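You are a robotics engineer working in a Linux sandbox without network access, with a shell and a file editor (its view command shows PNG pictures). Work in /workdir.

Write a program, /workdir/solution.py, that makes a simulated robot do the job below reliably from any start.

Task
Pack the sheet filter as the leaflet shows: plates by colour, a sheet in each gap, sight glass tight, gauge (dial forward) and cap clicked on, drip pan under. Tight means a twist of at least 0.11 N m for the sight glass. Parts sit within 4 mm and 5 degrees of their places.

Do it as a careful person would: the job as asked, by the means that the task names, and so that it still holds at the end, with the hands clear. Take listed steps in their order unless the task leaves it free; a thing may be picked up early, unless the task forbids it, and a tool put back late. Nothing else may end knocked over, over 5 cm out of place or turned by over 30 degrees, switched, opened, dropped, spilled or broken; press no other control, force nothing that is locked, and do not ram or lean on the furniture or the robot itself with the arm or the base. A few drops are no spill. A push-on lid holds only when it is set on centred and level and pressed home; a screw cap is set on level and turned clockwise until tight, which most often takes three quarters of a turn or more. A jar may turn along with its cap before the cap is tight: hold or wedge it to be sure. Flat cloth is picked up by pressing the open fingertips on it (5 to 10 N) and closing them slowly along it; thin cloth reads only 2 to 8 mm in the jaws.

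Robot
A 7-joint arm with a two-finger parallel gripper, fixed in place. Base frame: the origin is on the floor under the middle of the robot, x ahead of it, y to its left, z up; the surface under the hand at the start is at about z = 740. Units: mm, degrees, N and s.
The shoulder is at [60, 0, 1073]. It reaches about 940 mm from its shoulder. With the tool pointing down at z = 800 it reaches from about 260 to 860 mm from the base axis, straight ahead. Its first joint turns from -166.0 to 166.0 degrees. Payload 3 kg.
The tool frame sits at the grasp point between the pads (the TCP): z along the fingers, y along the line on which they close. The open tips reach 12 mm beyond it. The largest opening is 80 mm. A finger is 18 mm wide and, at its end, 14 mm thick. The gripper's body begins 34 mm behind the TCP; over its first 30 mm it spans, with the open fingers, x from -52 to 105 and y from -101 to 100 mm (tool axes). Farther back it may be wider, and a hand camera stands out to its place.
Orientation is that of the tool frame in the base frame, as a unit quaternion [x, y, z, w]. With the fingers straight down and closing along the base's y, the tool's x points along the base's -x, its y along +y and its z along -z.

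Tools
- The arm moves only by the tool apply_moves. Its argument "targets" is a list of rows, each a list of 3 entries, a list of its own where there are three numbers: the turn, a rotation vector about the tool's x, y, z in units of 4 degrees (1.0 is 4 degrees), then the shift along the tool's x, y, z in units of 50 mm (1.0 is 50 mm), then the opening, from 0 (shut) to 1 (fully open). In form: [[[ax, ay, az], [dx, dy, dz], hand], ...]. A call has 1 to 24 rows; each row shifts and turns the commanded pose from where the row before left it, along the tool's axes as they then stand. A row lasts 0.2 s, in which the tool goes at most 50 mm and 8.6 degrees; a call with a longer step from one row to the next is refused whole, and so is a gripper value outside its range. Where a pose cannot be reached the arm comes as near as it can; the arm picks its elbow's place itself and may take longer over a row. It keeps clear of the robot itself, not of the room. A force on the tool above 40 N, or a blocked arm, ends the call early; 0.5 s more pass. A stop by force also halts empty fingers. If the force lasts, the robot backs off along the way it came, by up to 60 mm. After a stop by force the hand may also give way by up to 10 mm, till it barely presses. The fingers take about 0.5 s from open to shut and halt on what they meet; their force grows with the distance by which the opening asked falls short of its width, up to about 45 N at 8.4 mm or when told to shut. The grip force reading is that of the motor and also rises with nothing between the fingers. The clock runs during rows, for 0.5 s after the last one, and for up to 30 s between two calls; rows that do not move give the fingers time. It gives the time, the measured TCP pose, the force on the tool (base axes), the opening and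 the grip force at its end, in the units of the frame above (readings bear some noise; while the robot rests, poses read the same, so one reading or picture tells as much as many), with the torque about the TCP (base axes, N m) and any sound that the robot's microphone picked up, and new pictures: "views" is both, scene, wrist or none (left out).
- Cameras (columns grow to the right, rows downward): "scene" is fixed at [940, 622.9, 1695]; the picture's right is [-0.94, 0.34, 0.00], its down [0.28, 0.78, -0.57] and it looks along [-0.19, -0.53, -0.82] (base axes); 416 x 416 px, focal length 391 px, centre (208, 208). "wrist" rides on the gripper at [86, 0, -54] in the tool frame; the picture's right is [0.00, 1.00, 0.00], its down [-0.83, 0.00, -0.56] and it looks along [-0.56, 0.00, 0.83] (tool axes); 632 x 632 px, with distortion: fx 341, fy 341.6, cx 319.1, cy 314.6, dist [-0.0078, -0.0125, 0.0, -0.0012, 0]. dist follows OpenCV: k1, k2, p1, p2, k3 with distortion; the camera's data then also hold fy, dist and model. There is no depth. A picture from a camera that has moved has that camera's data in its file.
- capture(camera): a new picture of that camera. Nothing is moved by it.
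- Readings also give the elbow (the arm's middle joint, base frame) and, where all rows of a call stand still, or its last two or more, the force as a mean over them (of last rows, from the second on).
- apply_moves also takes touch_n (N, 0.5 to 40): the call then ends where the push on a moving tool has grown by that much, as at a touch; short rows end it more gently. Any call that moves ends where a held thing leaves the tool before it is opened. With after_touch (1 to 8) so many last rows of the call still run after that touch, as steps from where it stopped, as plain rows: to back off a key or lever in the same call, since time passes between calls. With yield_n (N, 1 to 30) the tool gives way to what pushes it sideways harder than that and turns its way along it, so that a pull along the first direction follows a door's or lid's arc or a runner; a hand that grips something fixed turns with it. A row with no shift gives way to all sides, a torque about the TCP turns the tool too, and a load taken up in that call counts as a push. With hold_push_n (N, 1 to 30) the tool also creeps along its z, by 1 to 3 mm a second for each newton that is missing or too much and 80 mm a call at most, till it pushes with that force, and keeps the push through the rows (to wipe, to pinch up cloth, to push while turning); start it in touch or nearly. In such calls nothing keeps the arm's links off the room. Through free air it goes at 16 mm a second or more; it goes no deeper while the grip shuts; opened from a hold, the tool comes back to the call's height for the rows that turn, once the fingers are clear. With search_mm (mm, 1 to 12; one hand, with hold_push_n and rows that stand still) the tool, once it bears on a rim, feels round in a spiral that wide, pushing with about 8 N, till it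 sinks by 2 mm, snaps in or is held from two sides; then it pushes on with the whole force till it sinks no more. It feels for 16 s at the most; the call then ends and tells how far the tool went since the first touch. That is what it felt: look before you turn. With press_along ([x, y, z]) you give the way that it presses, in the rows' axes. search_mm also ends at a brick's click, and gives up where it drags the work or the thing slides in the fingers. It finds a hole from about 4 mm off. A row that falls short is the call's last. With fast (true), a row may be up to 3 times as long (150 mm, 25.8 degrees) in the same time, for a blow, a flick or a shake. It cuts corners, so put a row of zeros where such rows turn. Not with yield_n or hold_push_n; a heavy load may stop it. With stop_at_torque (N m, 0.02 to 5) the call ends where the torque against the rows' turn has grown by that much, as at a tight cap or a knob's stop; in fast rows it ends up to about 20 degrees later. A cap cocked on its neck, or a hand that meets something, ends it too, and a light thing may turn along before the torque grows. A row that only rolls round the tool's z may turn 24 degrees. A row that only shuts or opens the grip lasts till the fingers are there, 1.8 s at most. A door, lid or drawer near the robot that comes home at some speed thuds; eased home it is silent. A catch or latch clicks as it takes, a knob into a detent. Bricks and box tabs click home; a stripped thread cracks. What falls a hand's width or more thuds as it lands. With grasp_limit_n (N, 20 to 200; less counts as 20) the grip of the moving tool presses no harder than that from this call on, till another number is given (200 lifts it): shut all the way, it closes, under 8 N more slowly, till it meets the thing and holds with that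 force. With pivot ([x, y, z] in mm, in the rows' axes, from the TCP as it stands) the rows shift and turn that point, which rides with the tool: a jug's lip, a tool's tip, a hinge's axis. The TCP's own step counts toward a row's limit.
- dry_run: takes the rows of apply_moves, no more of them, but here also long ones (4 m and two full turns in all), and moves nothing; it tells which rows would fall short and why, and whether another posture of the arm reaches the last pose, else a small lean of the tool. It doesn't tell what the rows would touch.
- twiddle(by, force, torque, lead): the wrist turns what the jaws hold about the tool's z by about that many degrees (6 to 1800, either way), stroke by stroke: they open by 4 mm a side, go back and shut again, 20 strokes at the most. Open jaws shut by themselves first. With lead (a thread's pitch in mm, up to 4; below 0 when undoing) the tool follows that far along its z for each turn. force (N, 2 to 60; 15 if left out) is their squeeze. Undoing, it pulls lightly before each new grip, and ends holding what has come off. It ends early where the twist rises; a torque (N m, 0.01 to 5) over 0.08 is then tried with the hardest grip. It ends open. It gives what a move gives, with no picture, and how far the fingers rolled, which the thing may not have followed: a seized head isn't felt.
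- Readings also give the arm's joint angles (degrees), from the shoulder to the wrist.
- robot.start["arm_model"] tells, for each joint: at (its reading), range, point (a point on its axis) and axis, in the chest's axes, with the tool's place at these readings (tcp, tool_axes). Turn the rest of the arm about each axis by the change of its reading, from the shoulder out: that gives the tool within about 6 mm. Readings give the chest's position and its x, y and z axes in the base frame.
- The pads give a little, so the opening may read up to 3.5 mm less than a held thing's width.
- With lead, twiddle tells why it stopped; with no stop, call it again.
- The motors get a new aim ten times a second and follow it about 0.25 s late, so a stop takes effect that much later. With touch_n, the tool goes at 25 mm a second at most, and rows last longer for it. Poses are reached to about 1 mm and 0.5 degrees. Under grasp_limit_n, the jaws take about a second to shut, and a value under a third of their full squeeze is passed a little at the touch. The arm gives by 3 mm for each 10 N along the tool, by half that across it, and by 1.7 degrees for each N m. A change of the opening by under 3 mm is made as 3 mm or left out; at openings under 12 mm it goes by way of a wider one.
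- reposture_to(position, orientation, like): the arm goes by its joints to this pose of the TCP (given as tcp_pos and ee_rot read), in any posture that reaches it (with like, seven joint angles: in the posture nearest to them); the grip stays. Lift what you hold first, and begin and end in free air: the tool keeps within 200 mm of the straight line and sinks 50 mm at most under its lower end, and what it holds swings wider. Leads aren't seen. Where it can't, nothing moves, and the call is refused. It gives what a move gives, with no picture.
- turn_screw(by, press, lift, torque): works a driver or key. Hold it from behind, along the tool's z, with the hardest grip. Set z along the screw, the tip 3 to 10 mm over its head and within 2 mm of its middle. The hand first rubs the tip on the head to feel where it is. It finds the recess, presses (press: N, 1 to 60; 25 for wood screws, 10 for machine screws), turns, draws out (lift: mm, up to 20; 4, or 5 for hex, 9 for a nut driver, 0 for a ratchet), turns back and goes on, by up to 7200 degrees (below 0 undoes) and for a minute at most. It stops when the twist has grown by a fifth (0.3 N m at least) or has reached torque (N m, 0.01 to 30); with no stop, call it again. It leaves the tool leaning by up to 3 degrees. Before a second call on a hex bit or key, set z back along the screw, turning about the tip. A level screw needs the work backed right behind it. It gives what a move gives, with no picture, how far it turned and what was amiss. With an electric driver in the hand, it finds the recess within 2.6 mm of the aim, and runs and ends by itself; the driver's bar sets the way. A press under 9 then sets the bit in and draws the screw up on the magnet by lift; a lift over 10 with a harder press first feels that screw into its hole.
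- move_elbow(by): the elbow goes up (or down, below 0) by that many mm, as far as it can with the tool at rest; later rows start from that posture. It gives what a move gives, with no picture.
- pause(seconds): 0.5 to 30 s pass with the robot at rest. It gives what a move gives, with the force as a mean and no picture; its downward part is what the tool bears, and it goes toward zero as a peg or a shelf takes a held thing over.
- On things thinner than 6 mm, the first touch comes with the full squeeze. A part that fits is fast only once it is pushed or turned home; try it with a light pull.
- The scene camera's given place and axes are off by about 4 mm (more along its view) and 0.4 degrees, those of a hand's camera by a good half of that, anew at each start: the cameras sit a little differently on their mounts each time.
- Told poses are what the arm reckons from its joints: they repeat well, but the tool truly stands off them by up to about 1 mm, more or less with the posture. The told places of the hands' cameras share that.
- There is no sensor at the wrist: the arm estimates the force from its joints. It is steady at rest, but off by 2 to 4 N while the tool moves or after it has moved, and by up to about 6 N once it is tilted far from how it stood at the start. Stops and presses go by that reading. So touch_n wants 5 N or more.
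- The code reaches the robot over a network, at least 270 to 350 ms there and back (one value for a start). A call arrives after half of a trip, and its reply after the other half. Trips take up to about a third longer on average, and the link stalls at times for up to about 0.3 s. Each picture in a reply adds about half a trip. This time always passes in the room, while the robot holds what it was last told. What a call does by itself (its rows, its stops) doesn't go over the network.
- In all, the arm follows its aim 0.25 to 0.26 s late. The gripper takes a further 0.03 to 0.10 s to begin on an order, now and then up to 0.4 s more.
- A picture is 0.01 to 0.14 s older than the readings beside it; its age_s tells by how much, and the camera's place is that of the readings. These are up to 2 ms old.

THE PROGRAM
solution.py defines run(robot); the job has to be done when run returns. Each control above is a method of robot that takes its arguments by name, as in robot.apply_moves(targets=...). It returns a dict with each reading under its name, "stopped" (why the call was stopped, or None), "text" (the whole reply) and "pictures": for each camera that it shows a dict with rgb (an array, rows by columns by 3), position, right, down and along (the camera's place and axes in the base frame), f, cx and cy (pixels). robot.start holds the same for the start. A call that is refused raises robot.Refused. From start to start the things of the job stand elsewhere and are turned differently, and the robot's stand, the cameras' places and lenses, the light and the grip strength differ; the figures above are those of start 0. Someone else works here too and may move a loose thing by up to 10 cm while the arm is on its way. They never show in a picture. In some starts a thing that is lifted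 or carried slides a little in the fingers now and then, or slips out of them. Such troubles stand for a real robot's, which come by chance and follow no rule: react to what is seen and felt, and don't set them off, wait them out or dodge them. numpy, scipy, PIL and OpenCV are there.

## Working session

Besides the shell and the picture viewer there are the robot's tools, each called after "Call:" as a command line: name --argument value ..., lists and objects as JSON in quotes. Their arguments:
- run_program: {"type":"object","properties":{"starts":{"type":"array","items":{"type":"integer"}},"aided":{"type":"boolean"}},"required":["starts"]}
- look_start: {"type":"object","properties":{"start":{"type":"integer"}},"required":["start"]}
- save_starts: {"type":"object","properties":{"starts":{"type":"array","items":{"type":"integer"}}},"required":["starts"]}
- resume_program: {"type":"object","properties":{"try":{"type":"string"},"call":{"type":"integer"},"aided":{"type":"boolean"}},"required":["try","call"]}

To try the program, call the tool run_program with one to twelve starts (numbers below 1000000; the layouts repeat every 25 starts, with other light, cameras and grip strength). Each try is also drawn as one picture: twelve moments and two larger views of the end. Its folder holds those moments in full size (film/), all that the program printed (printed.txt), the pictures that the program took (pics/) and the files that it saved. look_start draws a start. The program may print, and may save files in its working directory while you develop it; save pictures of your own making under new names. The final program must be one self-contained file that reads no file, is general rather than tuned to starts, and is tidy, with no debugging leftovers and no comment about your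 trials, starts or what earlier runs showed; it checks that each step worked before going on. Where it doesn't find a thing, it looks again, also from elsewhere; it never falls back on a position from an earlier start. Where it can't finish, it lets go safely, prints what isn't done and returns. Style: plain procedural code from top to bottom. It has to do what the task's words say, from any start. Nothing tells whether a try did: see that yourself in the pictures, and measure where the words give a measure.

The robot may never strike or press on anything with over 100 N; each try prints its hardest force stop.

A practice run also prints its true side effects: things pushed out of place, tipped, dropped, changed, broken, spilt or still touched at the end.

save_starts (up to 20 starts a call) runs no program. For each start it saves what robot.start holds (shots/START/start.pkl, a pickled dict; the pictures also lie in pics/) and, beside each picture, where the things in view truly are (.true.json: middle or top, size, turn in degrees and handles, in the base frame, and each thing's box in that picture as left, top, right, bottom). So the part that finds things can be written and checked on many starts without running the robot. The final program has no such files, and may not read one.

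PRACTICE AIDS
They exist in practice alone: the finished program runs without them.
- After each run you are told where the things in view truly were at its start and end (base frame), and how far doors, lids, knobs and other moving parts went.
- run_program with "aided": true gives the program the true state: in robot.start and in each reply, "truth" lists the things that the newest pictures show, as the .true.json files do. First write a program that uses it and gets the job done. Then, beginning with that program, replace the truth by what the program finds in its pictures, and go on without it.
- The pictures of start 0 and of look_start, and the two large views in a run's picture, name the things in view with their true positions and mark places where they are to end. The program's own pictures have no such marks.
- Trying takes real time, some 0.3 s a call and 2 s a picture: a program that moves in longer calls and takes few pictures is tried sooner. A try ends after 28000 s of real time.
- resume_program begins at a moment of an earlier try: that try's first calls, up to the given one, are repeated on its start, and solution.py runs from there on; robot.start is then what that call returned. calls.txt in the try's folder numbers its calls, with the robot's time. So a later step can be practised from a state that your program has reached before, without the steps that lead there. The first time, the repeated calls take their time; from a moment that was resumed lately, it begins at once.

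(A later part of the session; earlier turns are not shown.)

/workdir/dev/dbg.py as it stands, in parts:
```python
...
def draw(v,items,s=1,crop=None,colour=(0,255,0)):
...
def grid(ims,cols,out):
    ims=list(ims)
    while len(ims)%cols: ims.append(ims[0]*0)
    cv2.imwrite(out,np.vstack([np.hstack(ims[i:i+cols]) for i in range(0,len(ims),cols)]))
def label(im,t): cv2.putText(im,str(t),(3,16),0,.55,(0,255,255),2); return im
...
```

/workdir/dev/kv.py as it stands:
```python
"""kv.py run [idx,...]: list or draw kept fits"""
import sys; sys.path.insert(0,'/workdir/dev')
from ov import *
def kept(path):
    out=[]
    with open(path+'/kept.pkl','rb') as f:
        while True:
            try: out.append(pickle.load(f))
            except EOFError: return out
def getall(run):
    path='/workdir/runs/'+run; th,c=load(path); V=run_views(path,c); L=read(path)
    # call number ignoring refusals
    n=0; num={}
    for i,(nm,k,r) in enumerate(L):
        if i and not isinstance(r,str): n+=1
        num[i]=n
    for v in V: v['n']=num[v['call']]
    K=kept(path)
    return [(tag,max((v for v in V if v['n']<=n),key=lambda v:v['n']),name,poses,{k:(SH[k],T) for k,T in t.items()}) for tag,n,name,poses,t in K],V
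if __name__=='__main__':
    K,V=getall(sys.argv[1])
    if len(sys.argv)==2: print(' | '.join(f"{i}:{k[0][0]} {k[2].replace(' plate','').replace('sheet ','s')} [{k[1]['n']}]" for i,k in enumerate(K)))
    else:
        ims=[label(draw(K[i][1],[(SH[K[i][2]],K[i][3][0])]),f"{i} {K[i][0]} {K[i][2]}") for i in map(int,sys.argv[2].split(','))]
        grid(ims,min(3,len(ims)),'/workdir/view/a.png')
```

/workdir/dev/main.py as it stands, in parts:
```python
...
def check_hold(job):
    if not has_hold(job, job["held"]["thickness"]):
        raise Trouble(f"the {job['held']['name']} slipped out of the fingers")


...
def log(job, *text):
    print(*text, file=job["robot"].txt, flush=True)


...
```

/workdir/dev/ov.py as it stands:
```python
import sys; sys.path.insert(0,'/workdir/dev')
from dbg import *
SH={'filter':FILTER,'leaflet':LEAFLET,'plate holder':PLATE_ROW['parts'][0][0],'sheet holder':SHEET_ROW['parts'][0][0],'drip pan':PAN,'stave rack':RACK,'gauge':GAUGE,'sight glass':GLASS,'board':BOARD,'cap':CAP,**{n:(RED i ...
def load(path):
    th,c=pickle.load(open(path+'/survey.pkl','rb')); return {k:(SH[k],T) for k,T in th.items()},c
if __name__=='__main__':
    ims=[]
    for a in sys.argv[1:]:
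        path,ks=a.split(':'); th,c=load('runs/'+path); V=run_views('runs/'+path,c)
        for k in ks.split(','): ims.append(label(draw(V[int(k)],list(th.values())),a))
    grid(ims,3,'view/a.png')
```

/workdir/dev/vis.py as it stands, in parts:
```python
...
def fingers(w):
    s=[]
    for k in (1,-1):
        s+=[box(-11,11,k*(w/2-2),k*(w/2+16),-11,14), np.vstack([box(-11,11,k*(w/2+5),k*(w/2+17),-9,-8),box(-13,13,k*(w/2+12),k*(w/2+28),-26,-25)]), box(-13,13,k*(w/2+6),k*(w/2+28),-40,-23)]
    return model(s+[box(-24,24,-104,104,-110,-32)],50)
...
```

```bash
cd /workdir; for s in 1246 1237 1227; do echo "=== $s"; awk '/FAULT/{f=1} f' runs/065_start$s/log.txt | awk '/^  \[/{n=$1; next} {print n, $0}' | grep -v "way round\|^\S* off \|in slot\|slipped" | cut -c1-130 | tail -n +3| head -64; done
```

```text
=== 1246
[55] confirm2 first red plate moved [3.1 1. ] colour 0.18 0.16 [-289.5  102.9  252.3] yaw 9.9 tilt 7.1
[57] first red plate 0.81 [-309.2  101.5   34.7] yaw 9.4 tilt 106.4
[61] confirm2 first red plate moved [3.8 0.7] colour 0.99 0.79 [-307.2  101.8   37.9] yaw 10.4 tilt 105.8
[61] plan first red plate: direct inf best 516 of 237 here 5 there 44
[64] confirm1 first red plate moved [0.9 0.1] colour 0.61 0.76 [-307.2  100.9   37.9] yaw 10.3 tilt 105.8
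[67] took first red plate lean 0 drop 0 o28
[72] in hand first red plate 0.44 [-2.7 -0.1  1.4] [-0.  -0.   0.1]
[75] set down left 0.0 over -0.8
[83] confirm2 first red plate moved [4.4 1. ] colour 0.86 0.84 [188.6  61.1   7.8] yaw 174.2 tilt 89.1
[83] plan first red plate: direct inf best 257 of 115 here 12 there 44
[86] confirm1 first red plate moved [0.5 0.2] colour 0.88 0.61 [188.3  61.5   9.9] yaw -6.0 tilt 89.1
[89] took first red plate lean 68 drop 0 o45
[93] in hand first red plate 0.77 [0.8 0.1 2.8] [ 0.1 -2.8 -0.1]
[96] set down left 0.0 over -0.4
[104] confirm2 first red plate moved [0.3 0.1] colour 0.94 0.84 [ 8.55e+01 -2.05e+02  2.00e-01] yaw 0.0 tilt 0.4
[104] plan first red plate: direct 33 best 33 of 1 here 37 there 44
[107] confirm1 first red plate moved [0.4 0.1] colour 0.84 0.82 [ 8.59e+01 -2.05e+02  2.00e-01] yaw -0.0 tilt 0.4
[110] took first red plate lean 0 drop 0 o30
[113] in hand first red plate 0.87 [0.  0.1 1.2] [-0.1  0.1  0.1]
[116] set down left 0.0 over -0.6
[120] confirm1 first red plate moved [0.3 0.2] colour 0.99 0.82 [-39.1  -1.4  39.6] yaw 0.0 tilt 0.2
[120] plan second red plate: direct 13 best 13 of 1 here 42 there 42
[123] confirm1 second red plate moved [0.2 0.1] colour 0.93 0.87 [-253.3  111.1   10. ] yaw 9.5 tilt 0.0
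[126] took second red plate lean 0 drop 0 o30
[130] in hand second red plate 0.88 [-0.5  0.1  0.8] [0.  0.2 0.1]
[133] set down left 0.0 over -0.3
[137] confirm1 second red plate moved [0.3 0.1] colour 0.99 0.85 [13.4 -1.9 39.5] yaw -0.0 tilt 0.1
[137] plan first blue plate: direct 38 best 38 of 1 here 42 there 32
[140] confirm1 first blue plate moved [0.3 0.1] colour 0.83 0.87 [-203.9  119.3   10. ] yaw 9.5 tilt 0.0
[143] took first blue plate lean 0 drop 0 o30
[147] in hand first blue plate 0.90 [0.7 0.1 0.8] [-0.  -0.2  0.1]
[150] set down left 0.0 over -0.3
[154] confirm1 first blue plate moved [0.5 0.1] colour 0.97 0.87 [-12.7  -1.1  39.5] yaw 0.1 tilt 0.1
[154] plan second blue plate: direct 41 best 41 of 1 here 42 there 32
[157] confirm1 second blue plate moved [0.4 0.1] colour 0.86 0.84 [-154.7  127.4   10. ] yaw 9.5 tilt 0.0
[162] FAULT second blue plate 100
[164] took second blue plate lean 0 drop 0 o30
[173] confirm2 second blue plate moved [5.3 3.2] colour 0.03 0.21 [-166.5  120.7  249.6] yaw 10.6 tilt 5.5
[175] second blue plate 0.77 [-146.   178.9   34.2] yaw -170.5 tilt 105.2
[179] confirm2 second blue plate moved [1.9 1.3] colour 0.93 0.88 [-145.7  179.2   36.1] yaw -166.4 tilt 105.9
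[179] plan second blue plate: direct inf best inf of 1 here 0 there 32
[179] room: drag ['second blue plate'] [ 35. -20.   0.] lean 15
[193] confirm2 second blue plate moved [2.1 6.2] colour 0.60 0.27 [-110.1  160.2   39.6] yaw 17.9 tilt 111.7
[195] second blue plate 0.78 [-125.5  170.5    8.9] yaw -72.3 tilt 89.9
[199] confirm2 second blue plate moved [0.6 0.8] colour 0.89 0.84 [-125.1  170.4    8.4] yaw -8.6 tilt 89.3
[199] plan second blue plate: direct inf best inf of 1 here 0 there 32
[199] room: drag ['second blue plate'] [-0. 40.  0.] lean 15
[213] confirm2 second blue plate moved [1.6 0.6] colour 0.88 0.85 [-125.9  209.8    8.6] yaw -53.7 tilt 89.7
[213] plan second blue plate: direct inf best 528 of 253 here 2 there 32
[217] confirm1 second blue plate moved [2.4 1.1] colour 0.87 0.67 [-128.3  210.1   10.5] yaw -54.8 tilt 89.7
[221] TROUBLE something is in the fingers' way to the second blue plate
[228] confirm2 second blue plate moved [4.  1.1] colour 0.90 0.84 [-124.8  209.8    8.5] yaw -79.1 tilt 90.0
[228] plan second blue plate: direct inf best inf of 1 here 0 there 32
[228] room: drag ['second blue plate'] [ 10. -17.   0.] lean 30
[242] confirm2 second blue plate moved [2.6 0.3] colour 0.92 0.84 [-115.2  192.4    8.4] yaw -67.9 tilt 89.8
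[242] plan second blue plate: direct inf best 674 of 241 here 1 there 32
[249] confirm1 second blue plate moved [3.6 0.5] colour 0.92 0.52 [-118.8  191.9   11. ] yaw -68.3 tilt 89.8
[253] TROUBLE something is in the fingers' way to the second blue plate
[263] confirm2 second blue plate moved [4.7 0.7] colour 0.90 0.91 [-115.   192.6    8.4] yaw -48.9 tilt 89.7
[263] plan second blue plate: direct inf best 823 of 241 here 1 there 32
[270] confirm1 second blue plate moved [3.  1.1] colour 0.89 0.65 [-118.   192.5   10.5] yaw -50.0 tilt 89.7
[274] TROUBLE something is in the fingers' way to the second blue plate
[284] confirm2 second blue plate moved [4.3 1.2] colour 0.91 0.91 [-114.3  192.8    8.3] yaw -53.3 tilt 89.7
[284] plan second blue plate: direct inf best 973 of 241 here 1 there 32
=== 1237
[55] confirm2 first red plate moved [3.9 1. ] colour 0.09 0.13 [-353.5  206.8  252.5] yaw -17.4 tilt 4.6
[57] first red plate 0.79 [-345.7  200.8    9.8] yaw -18.1 tilt 0.1
[61] confirm2 first red plate moved [0.4 0.2] colour 0.95 0.92 [-345.3  200.9    9.9] yaw -18.1 tilt 0.2
[61] plan first red plate: direct 38 best 38 of 1 here 46 there 45
[64] confirm1 first red plate moved [0.2 0. ] colour 0.94 0.94 [-345.2  201.     9.9] yaw -18.1 tilt 0.2
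[67] took first red plate lean 0 drop 0 o30
[70] in hand first red plate 0.90 [-0.1 -0.1  0.6] [-0.  0. -0.]
[73] set down left 0.0 over -0.6
[77] confirm1 first red plate moved [0.2 0.2] colour 0.99 0.85 [-38.9  -1.2  39.4] yaw -0.2 tilt 0.1
[77] plan second red plate: direct 13 best 13 of 1 here 46 there 44
[80] confirm1 second red plate moved [1.2 0. ] colour 0.93 0.94 [-298.7  185.7   10. ] yaw -18.1 tilt 0.0
[83] took second red plate lean 0 drop 0 o30
[87] in hand second red plate 0.90 [ 0.1 -0.1  0.9] [-0.  -0.1 -0. ]
[90] set down left 0.0 over -0.4
[94] confirm1 second red plate moved [0.3 0.2] colour 0.99 0.82 [13.6 -1.1 39.5] yaw -0.1 tilt 0.2
[94] plan first blue plate: direct 38 best 38 of 1 here 48 there 33
[97] confirm1 first blue plate moved [0.6 0. ] colour 0.86 0.92 [-250.   170.1   10. ] yaw -18.2 tilt 0.0
[100] took first blue plate lean 0 drop 0 o30
[104] in hand first blue plate 0.91 [-0.4 -0.1  1. ] [-0.1 -0.  -0. ]
[107] set down left 0.0 over -0.4
[111] confirm1 first blue plate moved [0.5 0.1] colour 0.94 0.90 [-13.7  -1.6  39.6] yaw -0.2 tilt 0.1
[111] plan second blue plate: direct 33 best 33 of 1 here 46 there 32
[114] confirm1 second blue plate moved [0.2 0. ] colour 0.91 0.89 [-202.6  154.2   10. ] yaw -18.1 tilt 0.0
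[119] FAULT second blue plate 100
[121] took second blue plate lean 0 drop 0 o30
[130] confirm2 second blue plate moved [6.7 2.9] colour 0.09 0.23 [-216.1  152.8  247.3] yaw -18.8 tilt 5.6
[132] second blue plate 0.76 [-192.   149.4   35.3] yaw 162.1 tilt 105.4
[136] confirm2 second blue plate moved [1.1 0.8] colour 0.96 0.84 [-192.7  148.5   34.9] yaw 159.9 tilt 104.9
[136] plan second blue plate: direct inf best inf of 1 here 0 there 32
[136] room: drag ['second blue plate'] [-39.  10.   0.] lean 4
[150] confirm2 second blue plate moved [5.5 5.2] colour 0.96 0.61 [-232.1  158.8   30.9] yaw -19.0 tilt 99.8
[150] plan second blue plate: direct inf best 503 of 273 here 1 there 32
[153] confirm1 second blue plate moved [2.1 0.5] colour 0.84 0.52 [-231.4  160.8   30.9] yaw -19.5 tilt 99.8
[157] TROUBLE something is in the fingers' way to the second blue plate
[163] confirm2 second blue plate moved [2.8 0.4] colour 0.96 0.61 [-232.4  158.1   30.8] yaw -19.2 tilt 99.7
[163] plan second blue plate: direct inf best 659 of 273 here 1 there 32
[166] confirm1 second blue plate moved [2.3 0.6] colour 0.83 0.49 [-231.6  160.3   30.8] yaw -19.7 tilt 99.7
[170] TROUBLE something is in the fingers' way to the second blue plate
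[176] confirm2 second blue plate moved [4.  0.8] colour 0.96 0.62 [-232.1  156.5   29.7] yaw -16.9 tilt 99.3
[176] plan second blue plate: direct inf best inf of 1 here 0 there 32
[176] room: drag ['second blue plate'] [-14.  14.   0.] lean 4
[182] TROUBLE something is in the fingers' way to the second blue plate
[188] confirm2 second blue plate moved [1.5 0.4] colour 0.96 0.62 [-230.8  155.8   29.9] yaw -19.1 tilt 99.3
[188] plan second blue plate: direct inf best inf of 1 here 0 there 32
[188] room: drag ['second blue plate'] [-5. 19.  0.] lean 4
[194] TROUBLE something is in the fingers' way to the second blue plate
[200] confirm2 second blue plate moved [1.2 0.1] colour 0.96 0.62 [-230.4  154.6   29.9] yaw -19.7 tilt 99.3
[200] plan second blue plate: direct inf best inf of 1 here 0 there 32
[200] room: drag ['second blue plate'] [-19.   5.   0.] lean 4
[206] TROUBLE something is in the fingers' way to the second blue plate
[212] confirm2 second blue plate moved [1.3 0.4] colour 0.96 0.63 [-229.8  153.8   29.2] yaw -19.0 tilt 99.0
[212] plan second blue plate: direct inf best inf of 1 here 0 there 32
[212] room: drag ['second blue plate'] [-28.  28.   0.] lean 4
[218] TROUBLE something is in the fingers' way to the second blue plate
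[225] confirm2 second blue plate moved [0.3 0.2] colour 0.96 0.61 [-229.5  153.9   29.2] yaw -18.2 tilt 98.9
[225] plan second blue plate: direct inf best inf of 1 here 0 there 32
[225] room: drag ['second blue plate'] [-28.  28.   0.] lean 4
[231] TROUBLE something is in the fingers' way to the second blue plate
[238] confirm2 second blue plate moved [0.8 0.1] colour 0.96 0.64 [-229.2  153.3   28.7] yaw -18.6 tilt 98.9
[238] plan second blue plate: direct inf best inf of 1 here 0 there 32
[238] room: drag ['second blue plate'] [-28.  28.   0.] lean 4
[244] TROUBLE something is in the fingers' way to the second blue plate
[251] confirm2 second blue plate moved [0.7 0.2] colour 0.96 0.65 [-228.7  152.9   29.1] yaw -19.6 tilt 98.9
[251] TROUBLE again: something is in the fingers' way to the second blue plate
=== 1227
[55] confirm2 first red plate moved [4.3 2.6] colour 0.05 0.15 [-296.3  130.4  234.7] yaw 1.5 tilt 2.1
[57] first red plate 0.87 [-295.   132.3   18.3] yaw 0.2 tilt 22.2
[61] confirm2 first red plate moved [0.6 0.1] colour 0.99 0.82 [-294.9  132.7   17.9] yaw 0.2 tilt 22.2
[61] plan first red plate: direct 129 best 129 of 1 here 2 there 48
[64] confirm1 first red plate moved [0.8 0.2] colour 0.07 0.87 [-295.4  132.1   17.9] yaw 0.1 tilt 22.2
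[64] TROUBLE the first red plate is not where it was
[70] confirm2 first red plate moved [0.9 0.2] colour 0.99 0.79 [-294.9  131.9   18.4] yaw 0.1 tilt 22.2
[70] plan first red plate: direct 123 best 123 of 1 here 2 there 48
[73] confirm1 first red plate moved [0.4 0. ] colour 0.08 0.89 [-295.2  132.1   18.4] yaw 0.2 tilt 22.2
[73] TROUBLE the first red plate is not where it was
[79] confirm2 first red plate moved [0.7 0.1] colour 0.99 0.82 [-295.   132.4   18. ] yaw 0.2 tilt 22.2
[79] plan first red plate: direct 128 best 128 of 1 here 2 there 48
[82] confirm1 first red plate moved [0.8 0.1] colour 0.07 0.84 [-295.7  132.2   18. ] yaw 0.1 tilt 22.2
[82] TROUBLE the first red plate is not where it was
[88] confirm2 first red plate moved [1.4 0.2] colour 0.99 0.79 [-295.   131.5   19. ] yaw 0.0 tilt 22.2
[88] plan first red plate: direct 119 best 119 of 1 here 2 there 48
[91] confirm1 first red plate moved [0.6 0.3] colour 0.08 0.90 [-294.6  131.9   19. ] yaw 0.3 tilt 22.2
[91] TROUBLE the first red plate is not where it was
[97] confirm2 first red plate moved [1.  0.1] colour 0.99 0.81 [-294.8  132.3   18.4] yaw 0.1 tilt 22.2
[97] plan first red plate: direct 123 best 123 of 1 here 2 there 48
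[100] confirm1 first red plate moved [0.4 0. ] colour 0.09 0.89 [-295.2  132.2   18.4] yaw 0.1 tilt 22.2
[100] TROUBLE the first red plate is not where it was
[106] confirm2 first red plate moved [0.2 0.1] colour 0.99 0.81 [-294.8  132.3   18.3] yaw 0.2 tilt 22.2
[106] plan first red plate: direct 124 best 124 of 1 here 2 there 48
[109] confirm1 first red plate moved [0.7 0.1] colour 0.08 0.88 [-295.5  132.2   18.3] yaw 0.1 tilt 22.2
[109] TROUBLE the first red plate is not where it was
[115] confirm2 first red plate moved [0.6 0.1] colour 0.99 0.83 [-294.7  132.7   17.9] yaw 0.2 tilt 22.2
[115] plan first red plate: direct 129 best 129 of 1 here 2 there 48
[118] confirm1 first red plate moved [0.8 0.3] colour 0.08 0.88 [-295.6  132.6   17.9] yaw -0.1 tilt 22.2
[118] TROUBLE the first red plate is not where it was
[124] confirm2 first red plate moved [0.3 0.1] colour 0.99 0.83 [-294.8  132.5   18.1] yaw 0.2 tilt 22.2
[124] plan first red plate: direct 126 best 126 of 1 here 2 there 48
[127] confirm1 first red plate moved [0.6 0.1] colour 0.08 0.90 [-295.3  132.3   18.1] yaw 0.1 tilt 22.2
[127] TROUBLE the first red plate is not where it was
[133] confirm2 first red plate moved [1.2 0.3] colour 0.99 0.79 [-294.9  131.5   18.8] yaw 0.1 tilt 22.2
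[133] plan first red plate: direct 120 best 120 of 1 here 2 there 48
[136] confirm1 first red plate moved [0.3 0.2] colour 0.08 0.89 [-294.8  131.8   18.8] yaw 0.3 tilt 22.2
[136] TROUBLE the first red plate is not where it was
[142] confirm2 first red plate moved [1.1 0.3] colour 0.99 0.81 [-294.7  132.4   18.2] yaw 0.2 tilt 22.2
[142] TROUBLE again: the first red plate is not where it was
[143] plan first red plate: direct 125 best 125 of 1 here 2 there 48
[146] confirm1 first red plate moved [1.  0.1] colour 0.08 0.85 [-295.6  132.    18.2] yaw 0.1 tilt 22.2
[146] TROUBLE the first red plate is not where it was
[152] confirm2 first red plate moved [0.5 0.1] colour 0.99 0.80 [-295.   132.1   18.5] yaw 0.1 tilt 22.2
[152] plan first red plate: direct 122 best 122 of 1 here 2 there 48
[155] confirm1 first red plate moved [0.4 0.1] colour 0.08 0.88 [-295.3  132.2   18.5] yaw 0.2 tilt 22.2
[155] TROUBLE the first red plate is not where it was
[161] confirm2 first red plate moved [0.4 0.1] colour 0.99 0.81 [-294.8  132.2   18.1] yaw 0.1 tilt 22.2
[161] plan first red plate: direct 126 best 126 of 1 here 2 there 48
[164] confirm1 first red plate moved [0.6 0. ] colour 0.08 0.88 [-295.4  132.2   18.1] yaw 0.1 tilt 22.2
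[164] TROUBLE the first red plate is not where it was
[170] confirm2 first red plate moved [0.4 0. ] colour 0.99 0.80 [-294.9  132.1   18.5] yaw 0.1 tilt 22.2
[170] plan first red plate: direct 122 best 122 of 1 here 2 there 48
[173] confirm1 first red plate moved [0.3 0. ] colour 0.05 0.91 [-294.6  132.    18.5] yaw 0.1 tilt 22.2
[173] TROUBLE the first red plate is not where it was
[179] confirm2 first red plate moved [0.5 0.1] colour 0.99 0.82 [-294.9  132.3   18.1] yaw 0.2 tilt 22.2
[179] plan first red plate: direct 126 best 126 of 1 here 2 there 48
[182] confirm1 first red plate moved [0.2 0. ] colour 0.08 0.89 [-295.   132.1   18.1] yaw 0.1 tilt 22.2
[182] TROUBLE the first red plate is not where it was
[188] confirm2 first red plate moved [0.4 0.1] colour 0.99 0.79 [-295.   132.1   18.4] yaw 0.1 tilt 22.2
[188] plan first red plate: direct 123 best 123 of 1 here 2 there 48
[191] confirm1 first red plate moved [0.5 0.1] colour 0.08 0.90 [-295.5  132.1   18.4] yaw 0.2 tilt 22.2
[191] TROUBLE the first red plate is not where it was
[197] confirm2 first red plate moved [0.3 0.1] colour 0.99 0.82 [-294.9  132.4   18.3] yaw 0.2 tilt 22.2
```

```bash
cd /workdir; cat > dev/lc.sh <<'E'
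#!/bin/bash
# lc.sh RUN [max]: concise log from each FAULT until the part is in place
awk '/^  \[/{n=$1; next} /FAULT/{f=1} f{print n, $0} /^off [0-3]\./{f=0}' runs/$1/log.txt | grep -v "way round True\|^\S* off \|in slot 0.0\|slipped\|set down left 0.0" | sed 's/ plate//; s/first /1/; s/second /2/; s/something is in the fingers. way to/BLOCKED/; s/  */ /g' | cut -c1-120 | head -${2:-30}
E
for s in 1230 1243 1234 1249 1232; do echo "=== $s"; sh dev/lc.sh 065_start$s 44 | grep -v "tilt 0\.\|took.*lean 0 drop 0 o30" | head -34; done
```

```text
=== 1230
[44] FAULT 1red 100
[55] confirm2 1red moved [3.9 3. ] colour 0.05 0.21 [-330. 149.9 252.4] yaw -11.5 tilt 5.2
[57] 1red 0.32 [-343. 154.3 9.6] yaw -42.8 tilt 94.4
[65] 1red 0.79 [-342.2 154.2 8.5] yaw -178.7 tilt 89.3
[69] confirm2 1red moved [0.8 0.4] colour 0.71 0.79 [-342.3 154.1 7.8] yaw -159.9 tilt 89.1
[69] plan 1red: direct inf best 248 of 113 here 15 there 39
[72] confirm1 1red moved [5.6 1.1] colour 0.90 0.52 [-347.4 151.6 10.4] yaw 19.0 tilt 89.1
[75] took 1red lean 68 drop 0 o45
[78] in hand 1red 0.76 [-5.1 0.1 4.7] [-0.5 1. 0.3]
[89] confirm2 1red moved [6.4 3.9] colour 0.59 0.25 [-439.6 190.9 30.3] yaw 45.3 tilt 4.0
[95] plan 1red: direct 33 best 33 of 1 here 48 there 39
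[104] in hand 1red 0.89 [-0.4 -0.2 0.3] [-0.1 -0.1 0. ]
[153] FAULT 2blue 100
[164] confirm2 2blue moved [3.6 4. ] colour 0.07 0.20 [-182.8 133.2 249.3] yaw -5.3 tilt 6.0
[166] 2blue 0.84 [-175.1 130. 41.8] yaw 174.1 tilt 108.4
[170] confirm2 2blue moved [2.3 1.1] colour 0.96 0.79 [-175.8 130.1 44. ] yaw 171.0 tilt 108.2
[170] plan 2blue: direct inf best inf of 1 here 0 there 31
[170] room: drag ['2blue'] [-19. -5. 0.] lean 15
[186] confirm2 2blue moved [7.1 4.7] colour 0.86 0.37 [-191.9 124.3 50.2] yaw -3.0 tilt 111.9
[188] 2blue 0.76 [-180.8 121.6 49.9] yaw 170.9 tilt 112.3
[192] confirm2 2blue moved [4.2 3. ] colour 0.96 0.78 [-183.1 121.7 46.3] yaw 171.6 tilt 109.4
[192] plan 2blue: direct inf best inf of 1 here 0 there 31
[192] room: drag ['2blue'] [-14. 14. 0.] lean 15
[207] confirm2 2blue moved [6.6 3. ] colour 0.83 0.42 [-196.6 133.4 52.3] yaw -4.1 tilt 110.8
[209] 2blue 0.77 [-182.2 131.3 51.1] yaw 170.6 tilt 113.5
[213] confirm2 2blue moved [1. 0.7] colour 0.97 0.81 [-182.1 131.1 52.1] yaw 169.4 tilt 113.9
[213] plan 2blue: direct inf best inf of 1 here 0 there 31
[213] room: drag ['2blue'] [-19. 5. 0.] lean 15
[228] confirm2 2blue moved [5.5 4.9] colour 0.71 0.34 [-203.1 134.1 58.4] yaw -17.3 tilt 110.5
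[230] 2blue 0.80 [-180. 130.8 50.2] yaw 170.8 tilt 113.1
[234] confirm2 2blue moved [1.2 0.7] colour 0.98 0.81 [-180.1 130.6 51.4] yaw 169.4 tilt 113.4
[234] plan 2blue: direct inf best inf of 1 here 0 there 31
[234] room: drag ['2blue'] [ -5. -19. 0.] lean 30
[249] confirm2 2blue moved [4.3 3.9] colour 0.71 0.20 [-183.7 107.6 52.7] yaw -13.7 tilt 112.2
=== 1243
[44] FAULT 1red 100
[55] confirm2 1red moved [6. 2.2] colour 0.14 0.16 [-378.3 148.2 253.3] yaw -4.3 tilt 3.0
[57] 1red 0.87 [-321.4 139.2 10.7] yaw -3.9 tilt 9.4
[61] confirm2 1red moved [1.7 0.9] colour 0.82 0.87 [-321.8 137.5 10.8] yaw -4.0 tilt 9.7
[61] plan 1red: direct 96 best 96 of 1 here 18 there 48
[64] confirm1 1red moved [0.3 0.1] colour 0.60 0.91 [-322. 137.2 10.8] yaw -3.9 tilt 9.7
[67] took 1red lean 10 drop 0 o45
[71] in hand 1red 0.89 [-0.2 0.3 0.1] [ 0. -0.4 -0.1]
[76] set down left 84.7 over 83.2
[78] in hand 1red 0.88 [-0. 0.1 0. ] [-0. 0. 0.]
[83] set down left 84.7 over 83.2
[85] in hand 1red 0.89 [-0. 0.1 0. ] [0. 0. 0.]
[90] set down left 84.4 over 82.9
[92] in hand 1red 0.86 [ 0. -0. -0.] [-0. -0. -0.]
[97] set down left 84.3 over 82.7
[99] in hand 1red 0.87 [0. 0.1 0. ] [-0.1 0. 0. ]
[104] set down left 84.0 over 82.5
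[105] TROUBLE the 1red doesn't go down
[108] in hand 1red 0.86 [ 0. 0. -0.] [-0. -0. -0.]
[119] confirm2 1red moved [3.1 1.7] colour 0.83 0.36 [-368.7 144. 8.6] yaw -4.7 tilt 1.3
[121] 1red 0.84 [-371.2 142.3 10.8] yaw -4.0 tilt 9.4
[125] confirm2 1red moved [0.6 0.1] colour 0.95 0.85 [-371.7 142.2 10.4] yaw -4.0 tilt 9.4
[125] plan 1red: direct 84 best 84 of 1 here 18 there 48
[128] confirm1 1red moved [0.1 0.1] colour 0.72 0.85 [-371.7 142.3 10.4] yaw -4.0 tilt 9.4
[131] took 1red lean 10 drop 0 o45
[134] in hand 1red 0.90 [ 0.3 0.2 -0.7] [-0.1 -0.2 -0. ]
=== 1234
[44] FAULT 1red 100
[46] took 1red lean 10 drop 0 o30
[55] confirm2 1red moved [2.2 0.6] colour 0.06 0.17 [-358. 69. 251.] yaw 21.4 tilt 7.6
[57] 1red 0.48 [-292.7 91.6 8.2] yaw -160.7 tilt 5.2
[61] confirm2 1red moved [10.7 6.2] colour 0.93 0.80 [-302.5 88.3 11. ] yaw -159.0 tilt 9.6
[61] plan 1red: direct 98 best 98 of 1 here 13 there 48
[64] confirm1 1red moved [0.1 0.1] colour 0.61 0.93 [-302.5 88.2 11. ] yaw 21.0 tilt 9.6
[67] took 1red lean 10 drop 0 o45
[70] in hand 1red 0.85 [ 0.5 -0. 0.1] [ 0.2 -0.3 -0.1]
[75] set down left 84.1 over 82.6
[77] in hand 1red 0.86 [-0. -0. 0.] [ 0.1 0. -0. ]
[82] set down left 84.3 over 82.8
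[84] in hand 1red 0.86 [-0. -0. 0.] [ 0. -0. -0.]
[89] set down left 84.7 over 83.2
[91] in hand 1red 0.86 [-0. -0. 0.] [ 0. 0. -0.]
[96] set down left 84.0 over 82.5
[98] in hand 1red 0.88 [0. 0. 0.] [-0.1 0. 0. ]
[103] set down left 84.2 over 82.7
[104] TROUBLE the 1red doesn't go down
[105] way round False True
[107] in hand 1red 0.87 [-0.1 -0. 0. ] [-0. -0.1 0. ]
[112] set down left 8.4 over 6.9
[120] plan 1red: direct 48 best 48 of 1 here 28 there 48
[126] took 1red lean 10 drop 0 o30
[129] in hand 1red 0.87 [-0.5 -0.1 0.3] [-0.1 0.2 0. ]
[178] FAULT 2blue 100
[180] took 2blue lean 10 drop 0 o30
[189] confirm2 2blue moved [5.4 2.3] colour 0.01 0.10 [-200.8 132.8 249.4] yaw 21.5 tilt 6.1
[191] 2blue 0.54 [-223.6 124.9 24. ] yaw 59.8 tilt 96.7
[195] confirm2 2blue moved [6.6 6.4] colour 0.85 0.49 [-221.8 120.7 28.8] yaw 85.7 tilt 94.8
[195] plan 2blue: direct inf best 596 of 77 here 2 there 32
[198] confirm1 2blue moved [2.6 0.1] colour 0.44 0.25 [-222.2 122.8 27.8] yaw 60.0 tilt 96.7
[198] TROUBLE the 2blue is not where it was
[204] confirm2 2blue moved [8.1 6.3] colour 0.89 0.69 [-221.8 120.8 34.6] yaw 65.6 tilt 92.0
=== 1249
[44] FAULT 1red 100
[55] confirm2 1red moved [3. 3.6] colour 0.14 0.16 [-370.8 83.8 249. ] yaw 20.8 tilt 4.0
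[57] 1red 0.83 [-318. 110. 9.] yaw 24.1 tilt 9.9
[61] confirm2 1red moved [3.7 1.2] colour 0.97 0.84 [-316.1 107.8 11.2] yaw 24.0 tilt 9.7
[61] plan 1red: direct 121 best 121 of 1 here 18 there 45
[64] confirm1 1red moved [1.5 0.1] colour 0.41 0.85 [-314.7 108.3 11.2] yaw 24.0 tilt 9.7
[67] took 1red lean 10 drop 0 o45
[70] in hand 1red 0.43 [-0.5 -0.1 -0.5] [-0.2 0.9 0.1]
[75] set down left 85.1 over 83.6
[77] in hand 1red 0.44 [-0. 0. -0.] [-0.1 0. -0. ]
[82] set down left 84.8 over 83.3
[84] in hand 1red 0.42 [-0.1 -0. 0. ] [-0. 0.2 -0. ]
[89] set down left 85.3 over 83.8
[91] in hand 1red 0.42 [ 0. -0. -0.] [-0. -0.2 -0. ]
[96] set down left 85.4 over 83.9
[98] in hand 1red 0.42 [-0. -0. -0.] [ 0. 0.1 -0. ]
[103] set down left 84.9 over 83.4
[104] TROUBLE the 1red doesn't go down
[107] in hand 1red 0.45 [ 0. -0. 0.1] [-0.2 -0.1 0.1]
[110] set down left 2.2 over 0.6
[118] confirm2 1red moved [4.2 3.1] colour 0.85 0.37 [-362.7 92. 10.6] yaw 22.7 tilt 2.9
[120] 1red 0.71 [-411.1 67.7 3.4] yaw 24.2 tilt 27.2
[124] confirm2 1red moved [1. 0.2] colour 0.99 0.76 [-410.3 67.4 3.1] yaw 24.1 tilt 27.0
[124] plan 1red: direct 106 best 106 of 1 here 20 there 45
[127] confirm1 1red moved [1.9 1.7] colour 0.99 0.26 [-411.2 69. 4.7] yaw 22.4 tilt 27.0
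[127] TROUBLE the 1red is not where it was
[133] confirm2 1red moved [1.9 0.1] colour 0.99 0.75 [-410.3 67.3 2.8] yaw 24.1 tilt 27.0
[133] plan 1red: direct 106 best 106 of 1 here 20 there 45
[136] confirm1 1red moved [2. 1.8] colour 0.99 0.21 [-411. 69.2 4.7] yaw 22.3 tilt 27.0
[136] TROUBLE the 1red is not where it was
[142] confirm2 1red moved [1.4 0.1] colour 0.98 0.71 [-410.3 67.5 3.4] yaw 24.1 tilt 26.9
[142] plan 1red: direct 106 best 106 of 1 here 20 there 45
[145] confirm1 1red moved [1.6 0. ] colour 0.99 0.33 [-408.7 67.9 4.7] yaw 24.2 tilt 26.9
[145] TROUBLE the 1red is not where it was
=== 1232
[44] FAULT 1red 100
[55] confirm2 1red moved [5. 2.7] colour 0.11 0.15 [-326.5 87.1 250.8] yaw 22.0 tilt 4.3
[61] plan 1red: direct 38 best 38 of 1 here 40 there 39
[70] in hand 1red 0.89 [-0.3 0.2 0.7] [0. 0.1 0.1]
[119] FAULT 2blue 100
[130] confirm2 2blue moved [5. 2.2] colour 0.07 0.22 [-165.2 138.7 248. ] yaw 18.1 tilt 5.0
[132] 2blue 0.80 [-147.7 79.6 27.3] yaw 109.6 tilt 93.8
[136] confirm2 2blue moved [1.7 0.9] colour 0.98 0.84 [-147.1 80.3 28.7] yaw 112.5 tilt 93.3
[136] plan 2blue: direct inf best inf of 173 here 3 there 30
[136] room: drag ['2blue'] [ -5. -19. 0.] lean 0
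[151] confirm2 2blue moved [3.9 2.1] colour 0.95 0.84 [-151.7 60.4 26. ] yaw -68.3 tilt 92.9
[151] plan 2blue: direct inf best inf of 173 here 3 there 30
[151] room: drag ['2blue'] [19. -5. 0.] lean 30
[165] confirm2 2blue moved [3.2 4.4] colour 0.85 0.30 [-133.6 52.7 26.4] yaw -77.6 tilt 94.5
[167] 2blue 0.73 [-131.4 48.7 17.1] yaw 120.8 tilt 89.4
[171] confirm2 2blue moved [0.1 0.5] colour 0.95 0.78 [-131.5 48.6 17.2] yaw 122.2 tilt 89.2
[171] plan 2blue: direct inf best inf of 1 here 0 there 30
[171] room: drag ['2blue'] [-14. -14. 0.] lean 30
[186] confirm2 2blue moved [8. 6.8] colour 0.76 0.46 [-142.8 39.3 12.5] yaw -23.7 tilt 88.0
[188] 2blue 0.76 [-140.4 40.6 10.3] yaw 144.4 tilt 89.5
[192] confirm2 2blue moved [0.6 0.2] colour 0.94 0.79 [-140.3 40.6 11. ] yaw 136.4 tilt 89.6
[192] plan 2blue: direct inf best inf of 1 here 0 there 30
[192] room: drag ['2blue'] [19. 5. 0.] lean 45
[208] confirm2 2blue moved [7.3 0.9] colour 0.71 0.32 [-127.3 48.9 12.4] yaw -73.5 tilt 90.4
[210] 2blue 0.77 [-140.4 40.7 10.6] yaw 134.9 tilt 89.7
[214] confirm2 2blue moved [2.7 2.4] colour 0.91 0.69 [-142.2 39.7 12.5] yaw 54.9 tilt 92.1
[214] plan 2blue: direct inf best inf of 1 here 0 there 30
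[214] room: drag ['2blue'] [19. 5. 0.] lean 45
[229] confirm2 2blue moved [8.3 4.2] colour 0.77 0.29 [-128.8 48.6 19.4] yaw 35.2 tilt 96.2
[231] 2blue 0.76 [-140.2 40.6 10.5] yaw 142.5 tilt 89.5
[235] confirm2 2blue moved [0.2 0. ] colour 0.94 0.82 [-140.4 40.5 10.3] yaw 142.0 tilt 89.5
[235] plan 2blue: direct inf best inf of 1 here 0 there 30
[235] room: drag ['2blue'] [19. 5. 0.] lean 45
[250] confirm2 2blue moved [7. 0.7] colour 0.70 0.31 [-127.6 48.4 12.1] yaw -62.6 tilt 90.1
```

```bash
cd /workdir; python3 dev/kv.py 065_start1243 | cut -c1-500; python3 dev/kv.py 065_start1243 1,2,3,4,5,6; sed -n '/\[71\]/,/\[77\]/p' runs/065_start1243/log.txt | cut -c1-170 | head -12
```

```text
0:c first red [39] | 1:c first red [55] | 2:c first red [61] | 3:c first red [64] | 4:h first red [71] | 5:h first red [78] | 6:h first red [85] | 7:h first red [92] | 8:h first red [99] | 9:h first red [108] | 10:c first red [119] | 11:c first red [125] | 12:c first red [128] | 13:h first red [134] | 14:c first red [141] | 15:c second red [144] | 16:c second red [150] | 17:c second red [156] | 18:c second red [159] | 19:c second red [169] | 20:c second red [172] | 21:c second red [182] | 22:c s
  [71] capture wrist
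in hand first red plate 0.89 [-0.2  0.3  0.1] [ 0.  -0.4 -0.1]
way round True True
  [72] 218.9 apply n1  [448.9, -384.7, 1039.5] F [0.8, -2.8, -3.5] w 29.8 35.6 q [-56, 2, 8, 121, 12, 58, 81]
  [73] 219.9 apply n1  [449.3, -384.8, 1032.0] F [-0.4, -3.3, -3.8] w 29.8 36.2 q [-56, 3, 8, 121, 12, 57, 81]
  [74] 223.1 apply n14 {'touch_n': 8} [449.2, -385.5, 983.5] F [-0.9, -1.4, -2.5] w 29.8 35.8 q [-55, 6, 8, 124, 12, 51, 80] stopped in row 6: the force on the tool chang
  [75] 224.3 apply n1  [449.6, -383.8, 987.5] F [1.7, -2.3, -3.6] w 29.8 36.3 q [-55, 6, 8, 124, 13, 51, 80]
  [76] 225.9 apply n9 {'touch_n': 8} [448.7, -383.9, 983.0] F [-1.4, -1.4, -3.0] w 29.8 35.9 q [-55, 6, 8, 125, 13, 50, 80] stopped in row 2: the force on the tool change
set down left 84.7 over 83.2
  [77] 227.3 apply n2  [451.0, -385.0, 1039.3] F [-0.8, -4.0, -6.1] w 29.8 35.7 q [-54, 2, 7, 121, 12, 58, 81]
```

View /workdir/view/a.png

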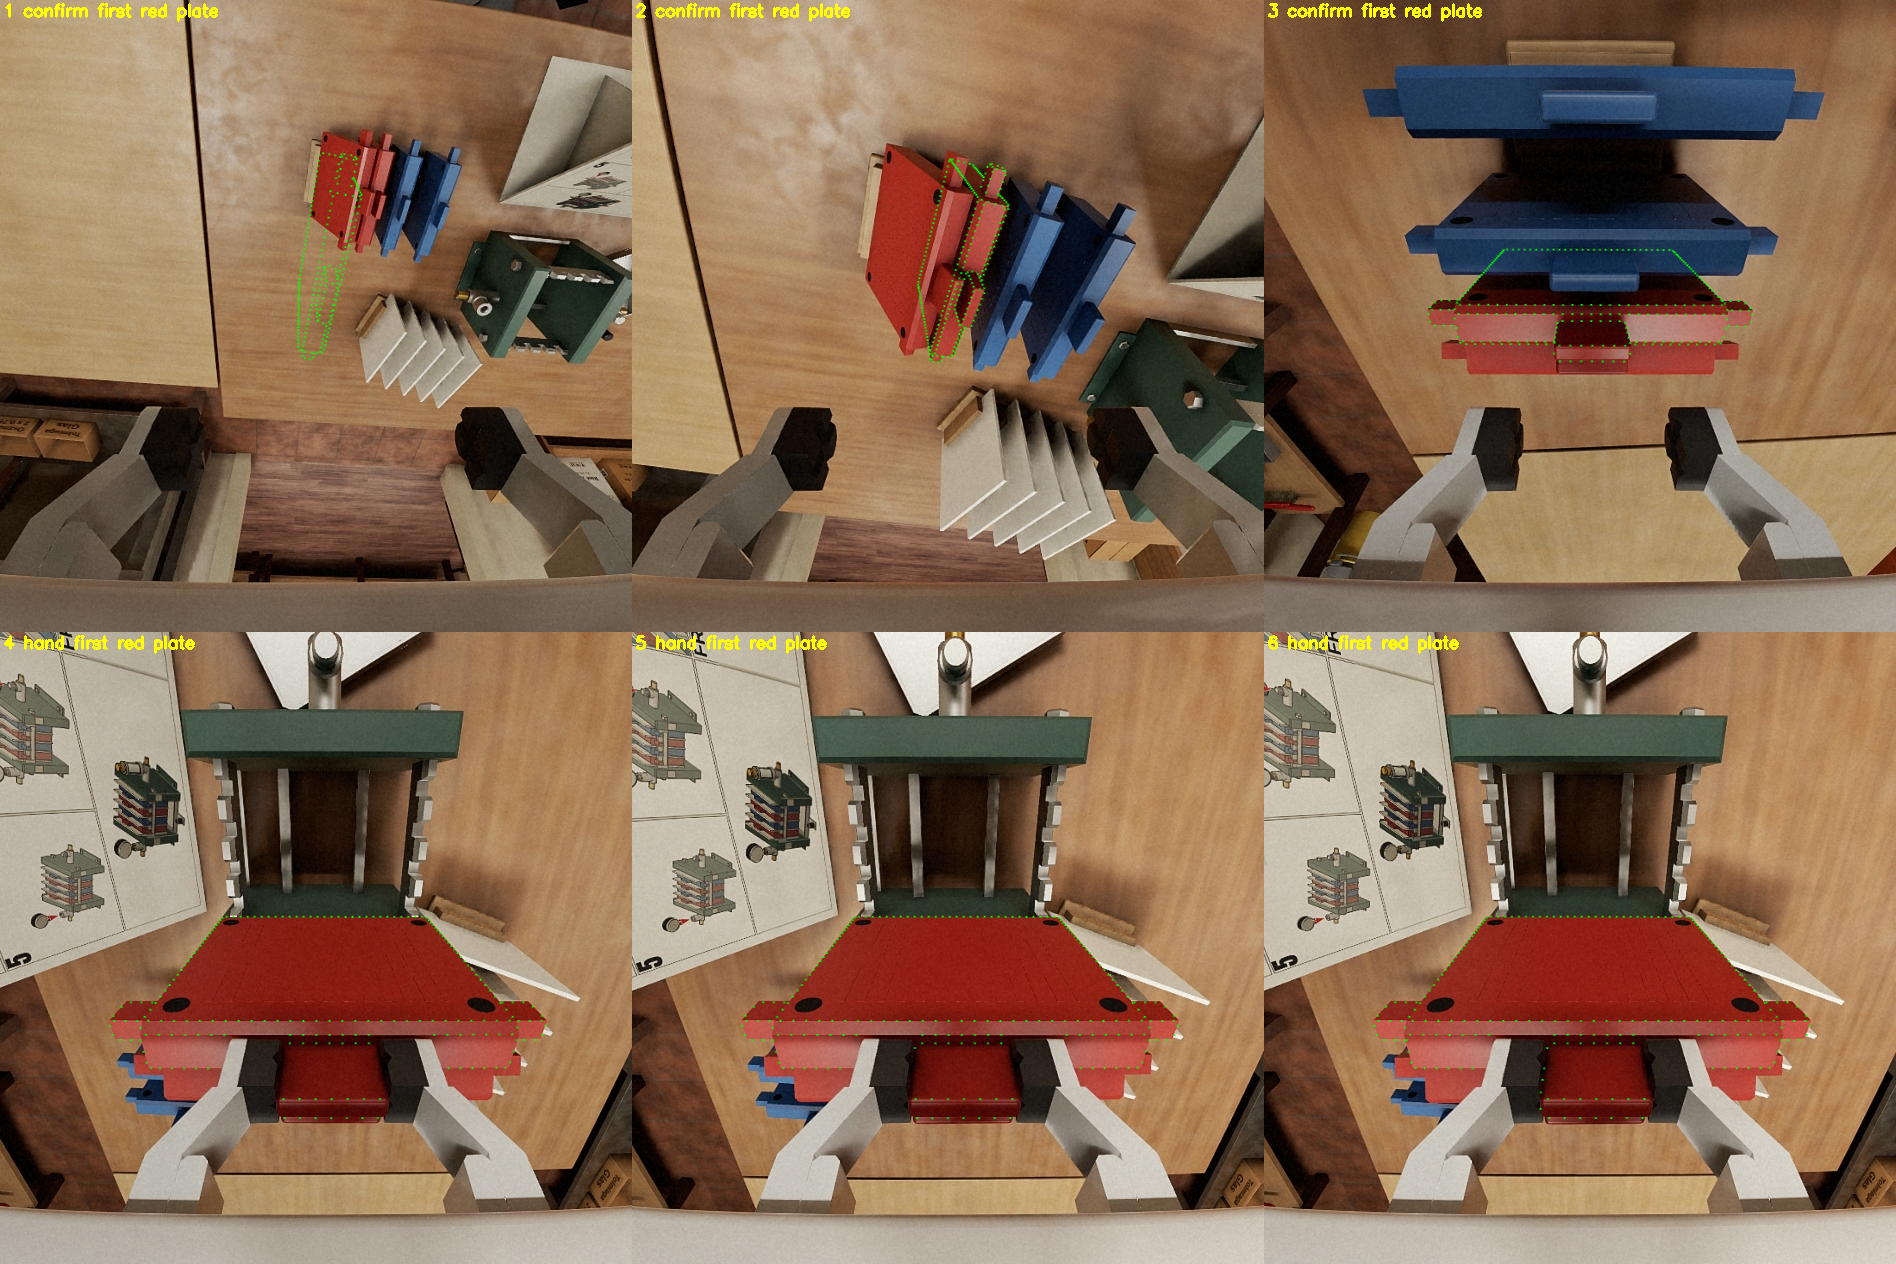

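```bash
cd /workdir; n=0; for f in runs/*/log.txt; do if ! grep -q FAULT $f && grep -q "sheet 5" $f; then n=$((n+1)); fi; done; echo "natural logs: $n"; for f in runs/*/log.txt; do if ! grep -q FAULT $f; then grep -H "TROUBLE.*slipped" $f | head -2 | sed 's/runs.//; s/.log.txt//; s/TROUBLE the//; s/slipped out of the fingers//'; fi; done | tr '\n' ';'
```

```text
natural logs: 147
019_start5: sheet 1 ;019_start5: gauge ;020_start5: second blue plate ;022_start0: gauge ;025_start29: first blue plate ;025_start30: sheet 2 ;025_start33: second red plate ;027_start78: second blue plate ;028_start39: gauge ;029_start36: drip pan ;031_start61: drip pan ;031_start87: sight glass ;037_start1026: second red plate ;037_start1036: first red plate ;037_start1047: sight glass ;046_start1051: second red plate ;046_start1052: sheet 1 ;046_start1052: sight glass ;046_start1054: sheet 1 ;046_start1060: drip pan ;047_start1068: second blue plate ;047_start1068: second blue plate ;050_start1098: gauge ;052_start1100: second blue plate ;052_start1122: sheet 5 ;057_start105: second blue plate ;057_start105: second blue plate ;057_start1161: first red plate ;063_start1201: second blue plate ;
```

```bash
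cd /workdir; python3 dev/kv.py 065_start1227 | cut -c1-200; python3 dev/kv.py 065_start1227 2,3; cp view/a.png view/b.png; python3 dev/kv.py 065_start1237 | tr '|' '\n' | sed -n 15,22p | tr '\n' '|'; python3 dev/kv.py 065_start1246 | tr '|' '\n' | sed -n 22,32p | tr '\n' '|'; cat dev/ov.py | head -40
```

```text
0:c first red [39] | 1:c first red [55] | 2:c first red [61] | 3:c first red [64] | 4:c first red [70] | 5:c first red [73] | 6:c first red [79] | 7:c first red [82] | 8:c first red [88] | 9:c first r
 14:c second blue [136] | 15:c second blue [150] | 16:c second blue [153] | 17:c second blue [163] | 18:c second blue [166] | 19:c second blue [176] | 20:c second blue [188] | 21:c second blue [200] | 21:c second blue [193] | 22:c second blue [199] | 23:c second blue [213] | 24:c second blue [217] | 25:c second blue [228] | 26:c second blue [242] | 27:c second blue [249] | 28:c second blue [263] | 29:c second blue [270] | 30:c second blue [284] | 31:c second blue [291] |import sys; sys.path.insert(0,'/workdir/dev')
from dbg import *
SH={'filter':FILTER,'leaflet':LEAFLET,'plate holder':PLATE_ROW['parts'][0][0],'sheet holder':SHEET_ROW['parts'][0][0],'drip pan':PAN,'stave rack':RACK,'gauge':GAUGE,'sight glass':GLASS,'board':BOARD,'cap':CAP,**{n:(RED if 'red' in n else BLUE) for n in PLATES},**{n:SHEET for n in SHEETS}}
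def load(path):
    th,c=pickle.load(open(path+'/survey.pkl','rb')); return {k:(SH[k],T) for k,T in th.items()},c
if __name__=='__main__':
    ims=[]
    for a in sys.argv[1:]:
        path,ks=a.split(':'); th,c=load('runs/'+path); V=run_views('runs/'+path,c)
        for k in ks.split(','): ims.append(label(draw(V[int(k)],list(th.values())),a))
    grid(ims,3,'view/a.png')
```

```bash
cd /workdir; cat > dev/t7.py <<'E'
import sys; sys.path.insert(0,'/workdir/dev')
from kv import *
ims=[]
for run,idx in (('065_start1227',[3]),('065_start1246',[26,27]),('065_start1237',[15,16]),('065_start1249',[12])):
    K,V=getall(run)
    for i in idx: ims.append(label(draw(K[i][1],[(SH[K[i][2]],K[i][3][0])]),f"{run} {i} {K[i][0]} {K[i][2]}"))
grid(ims,3,'/workdir/view/a.png')
E
python3 dev/t7.py
```

```text
(no output)
```

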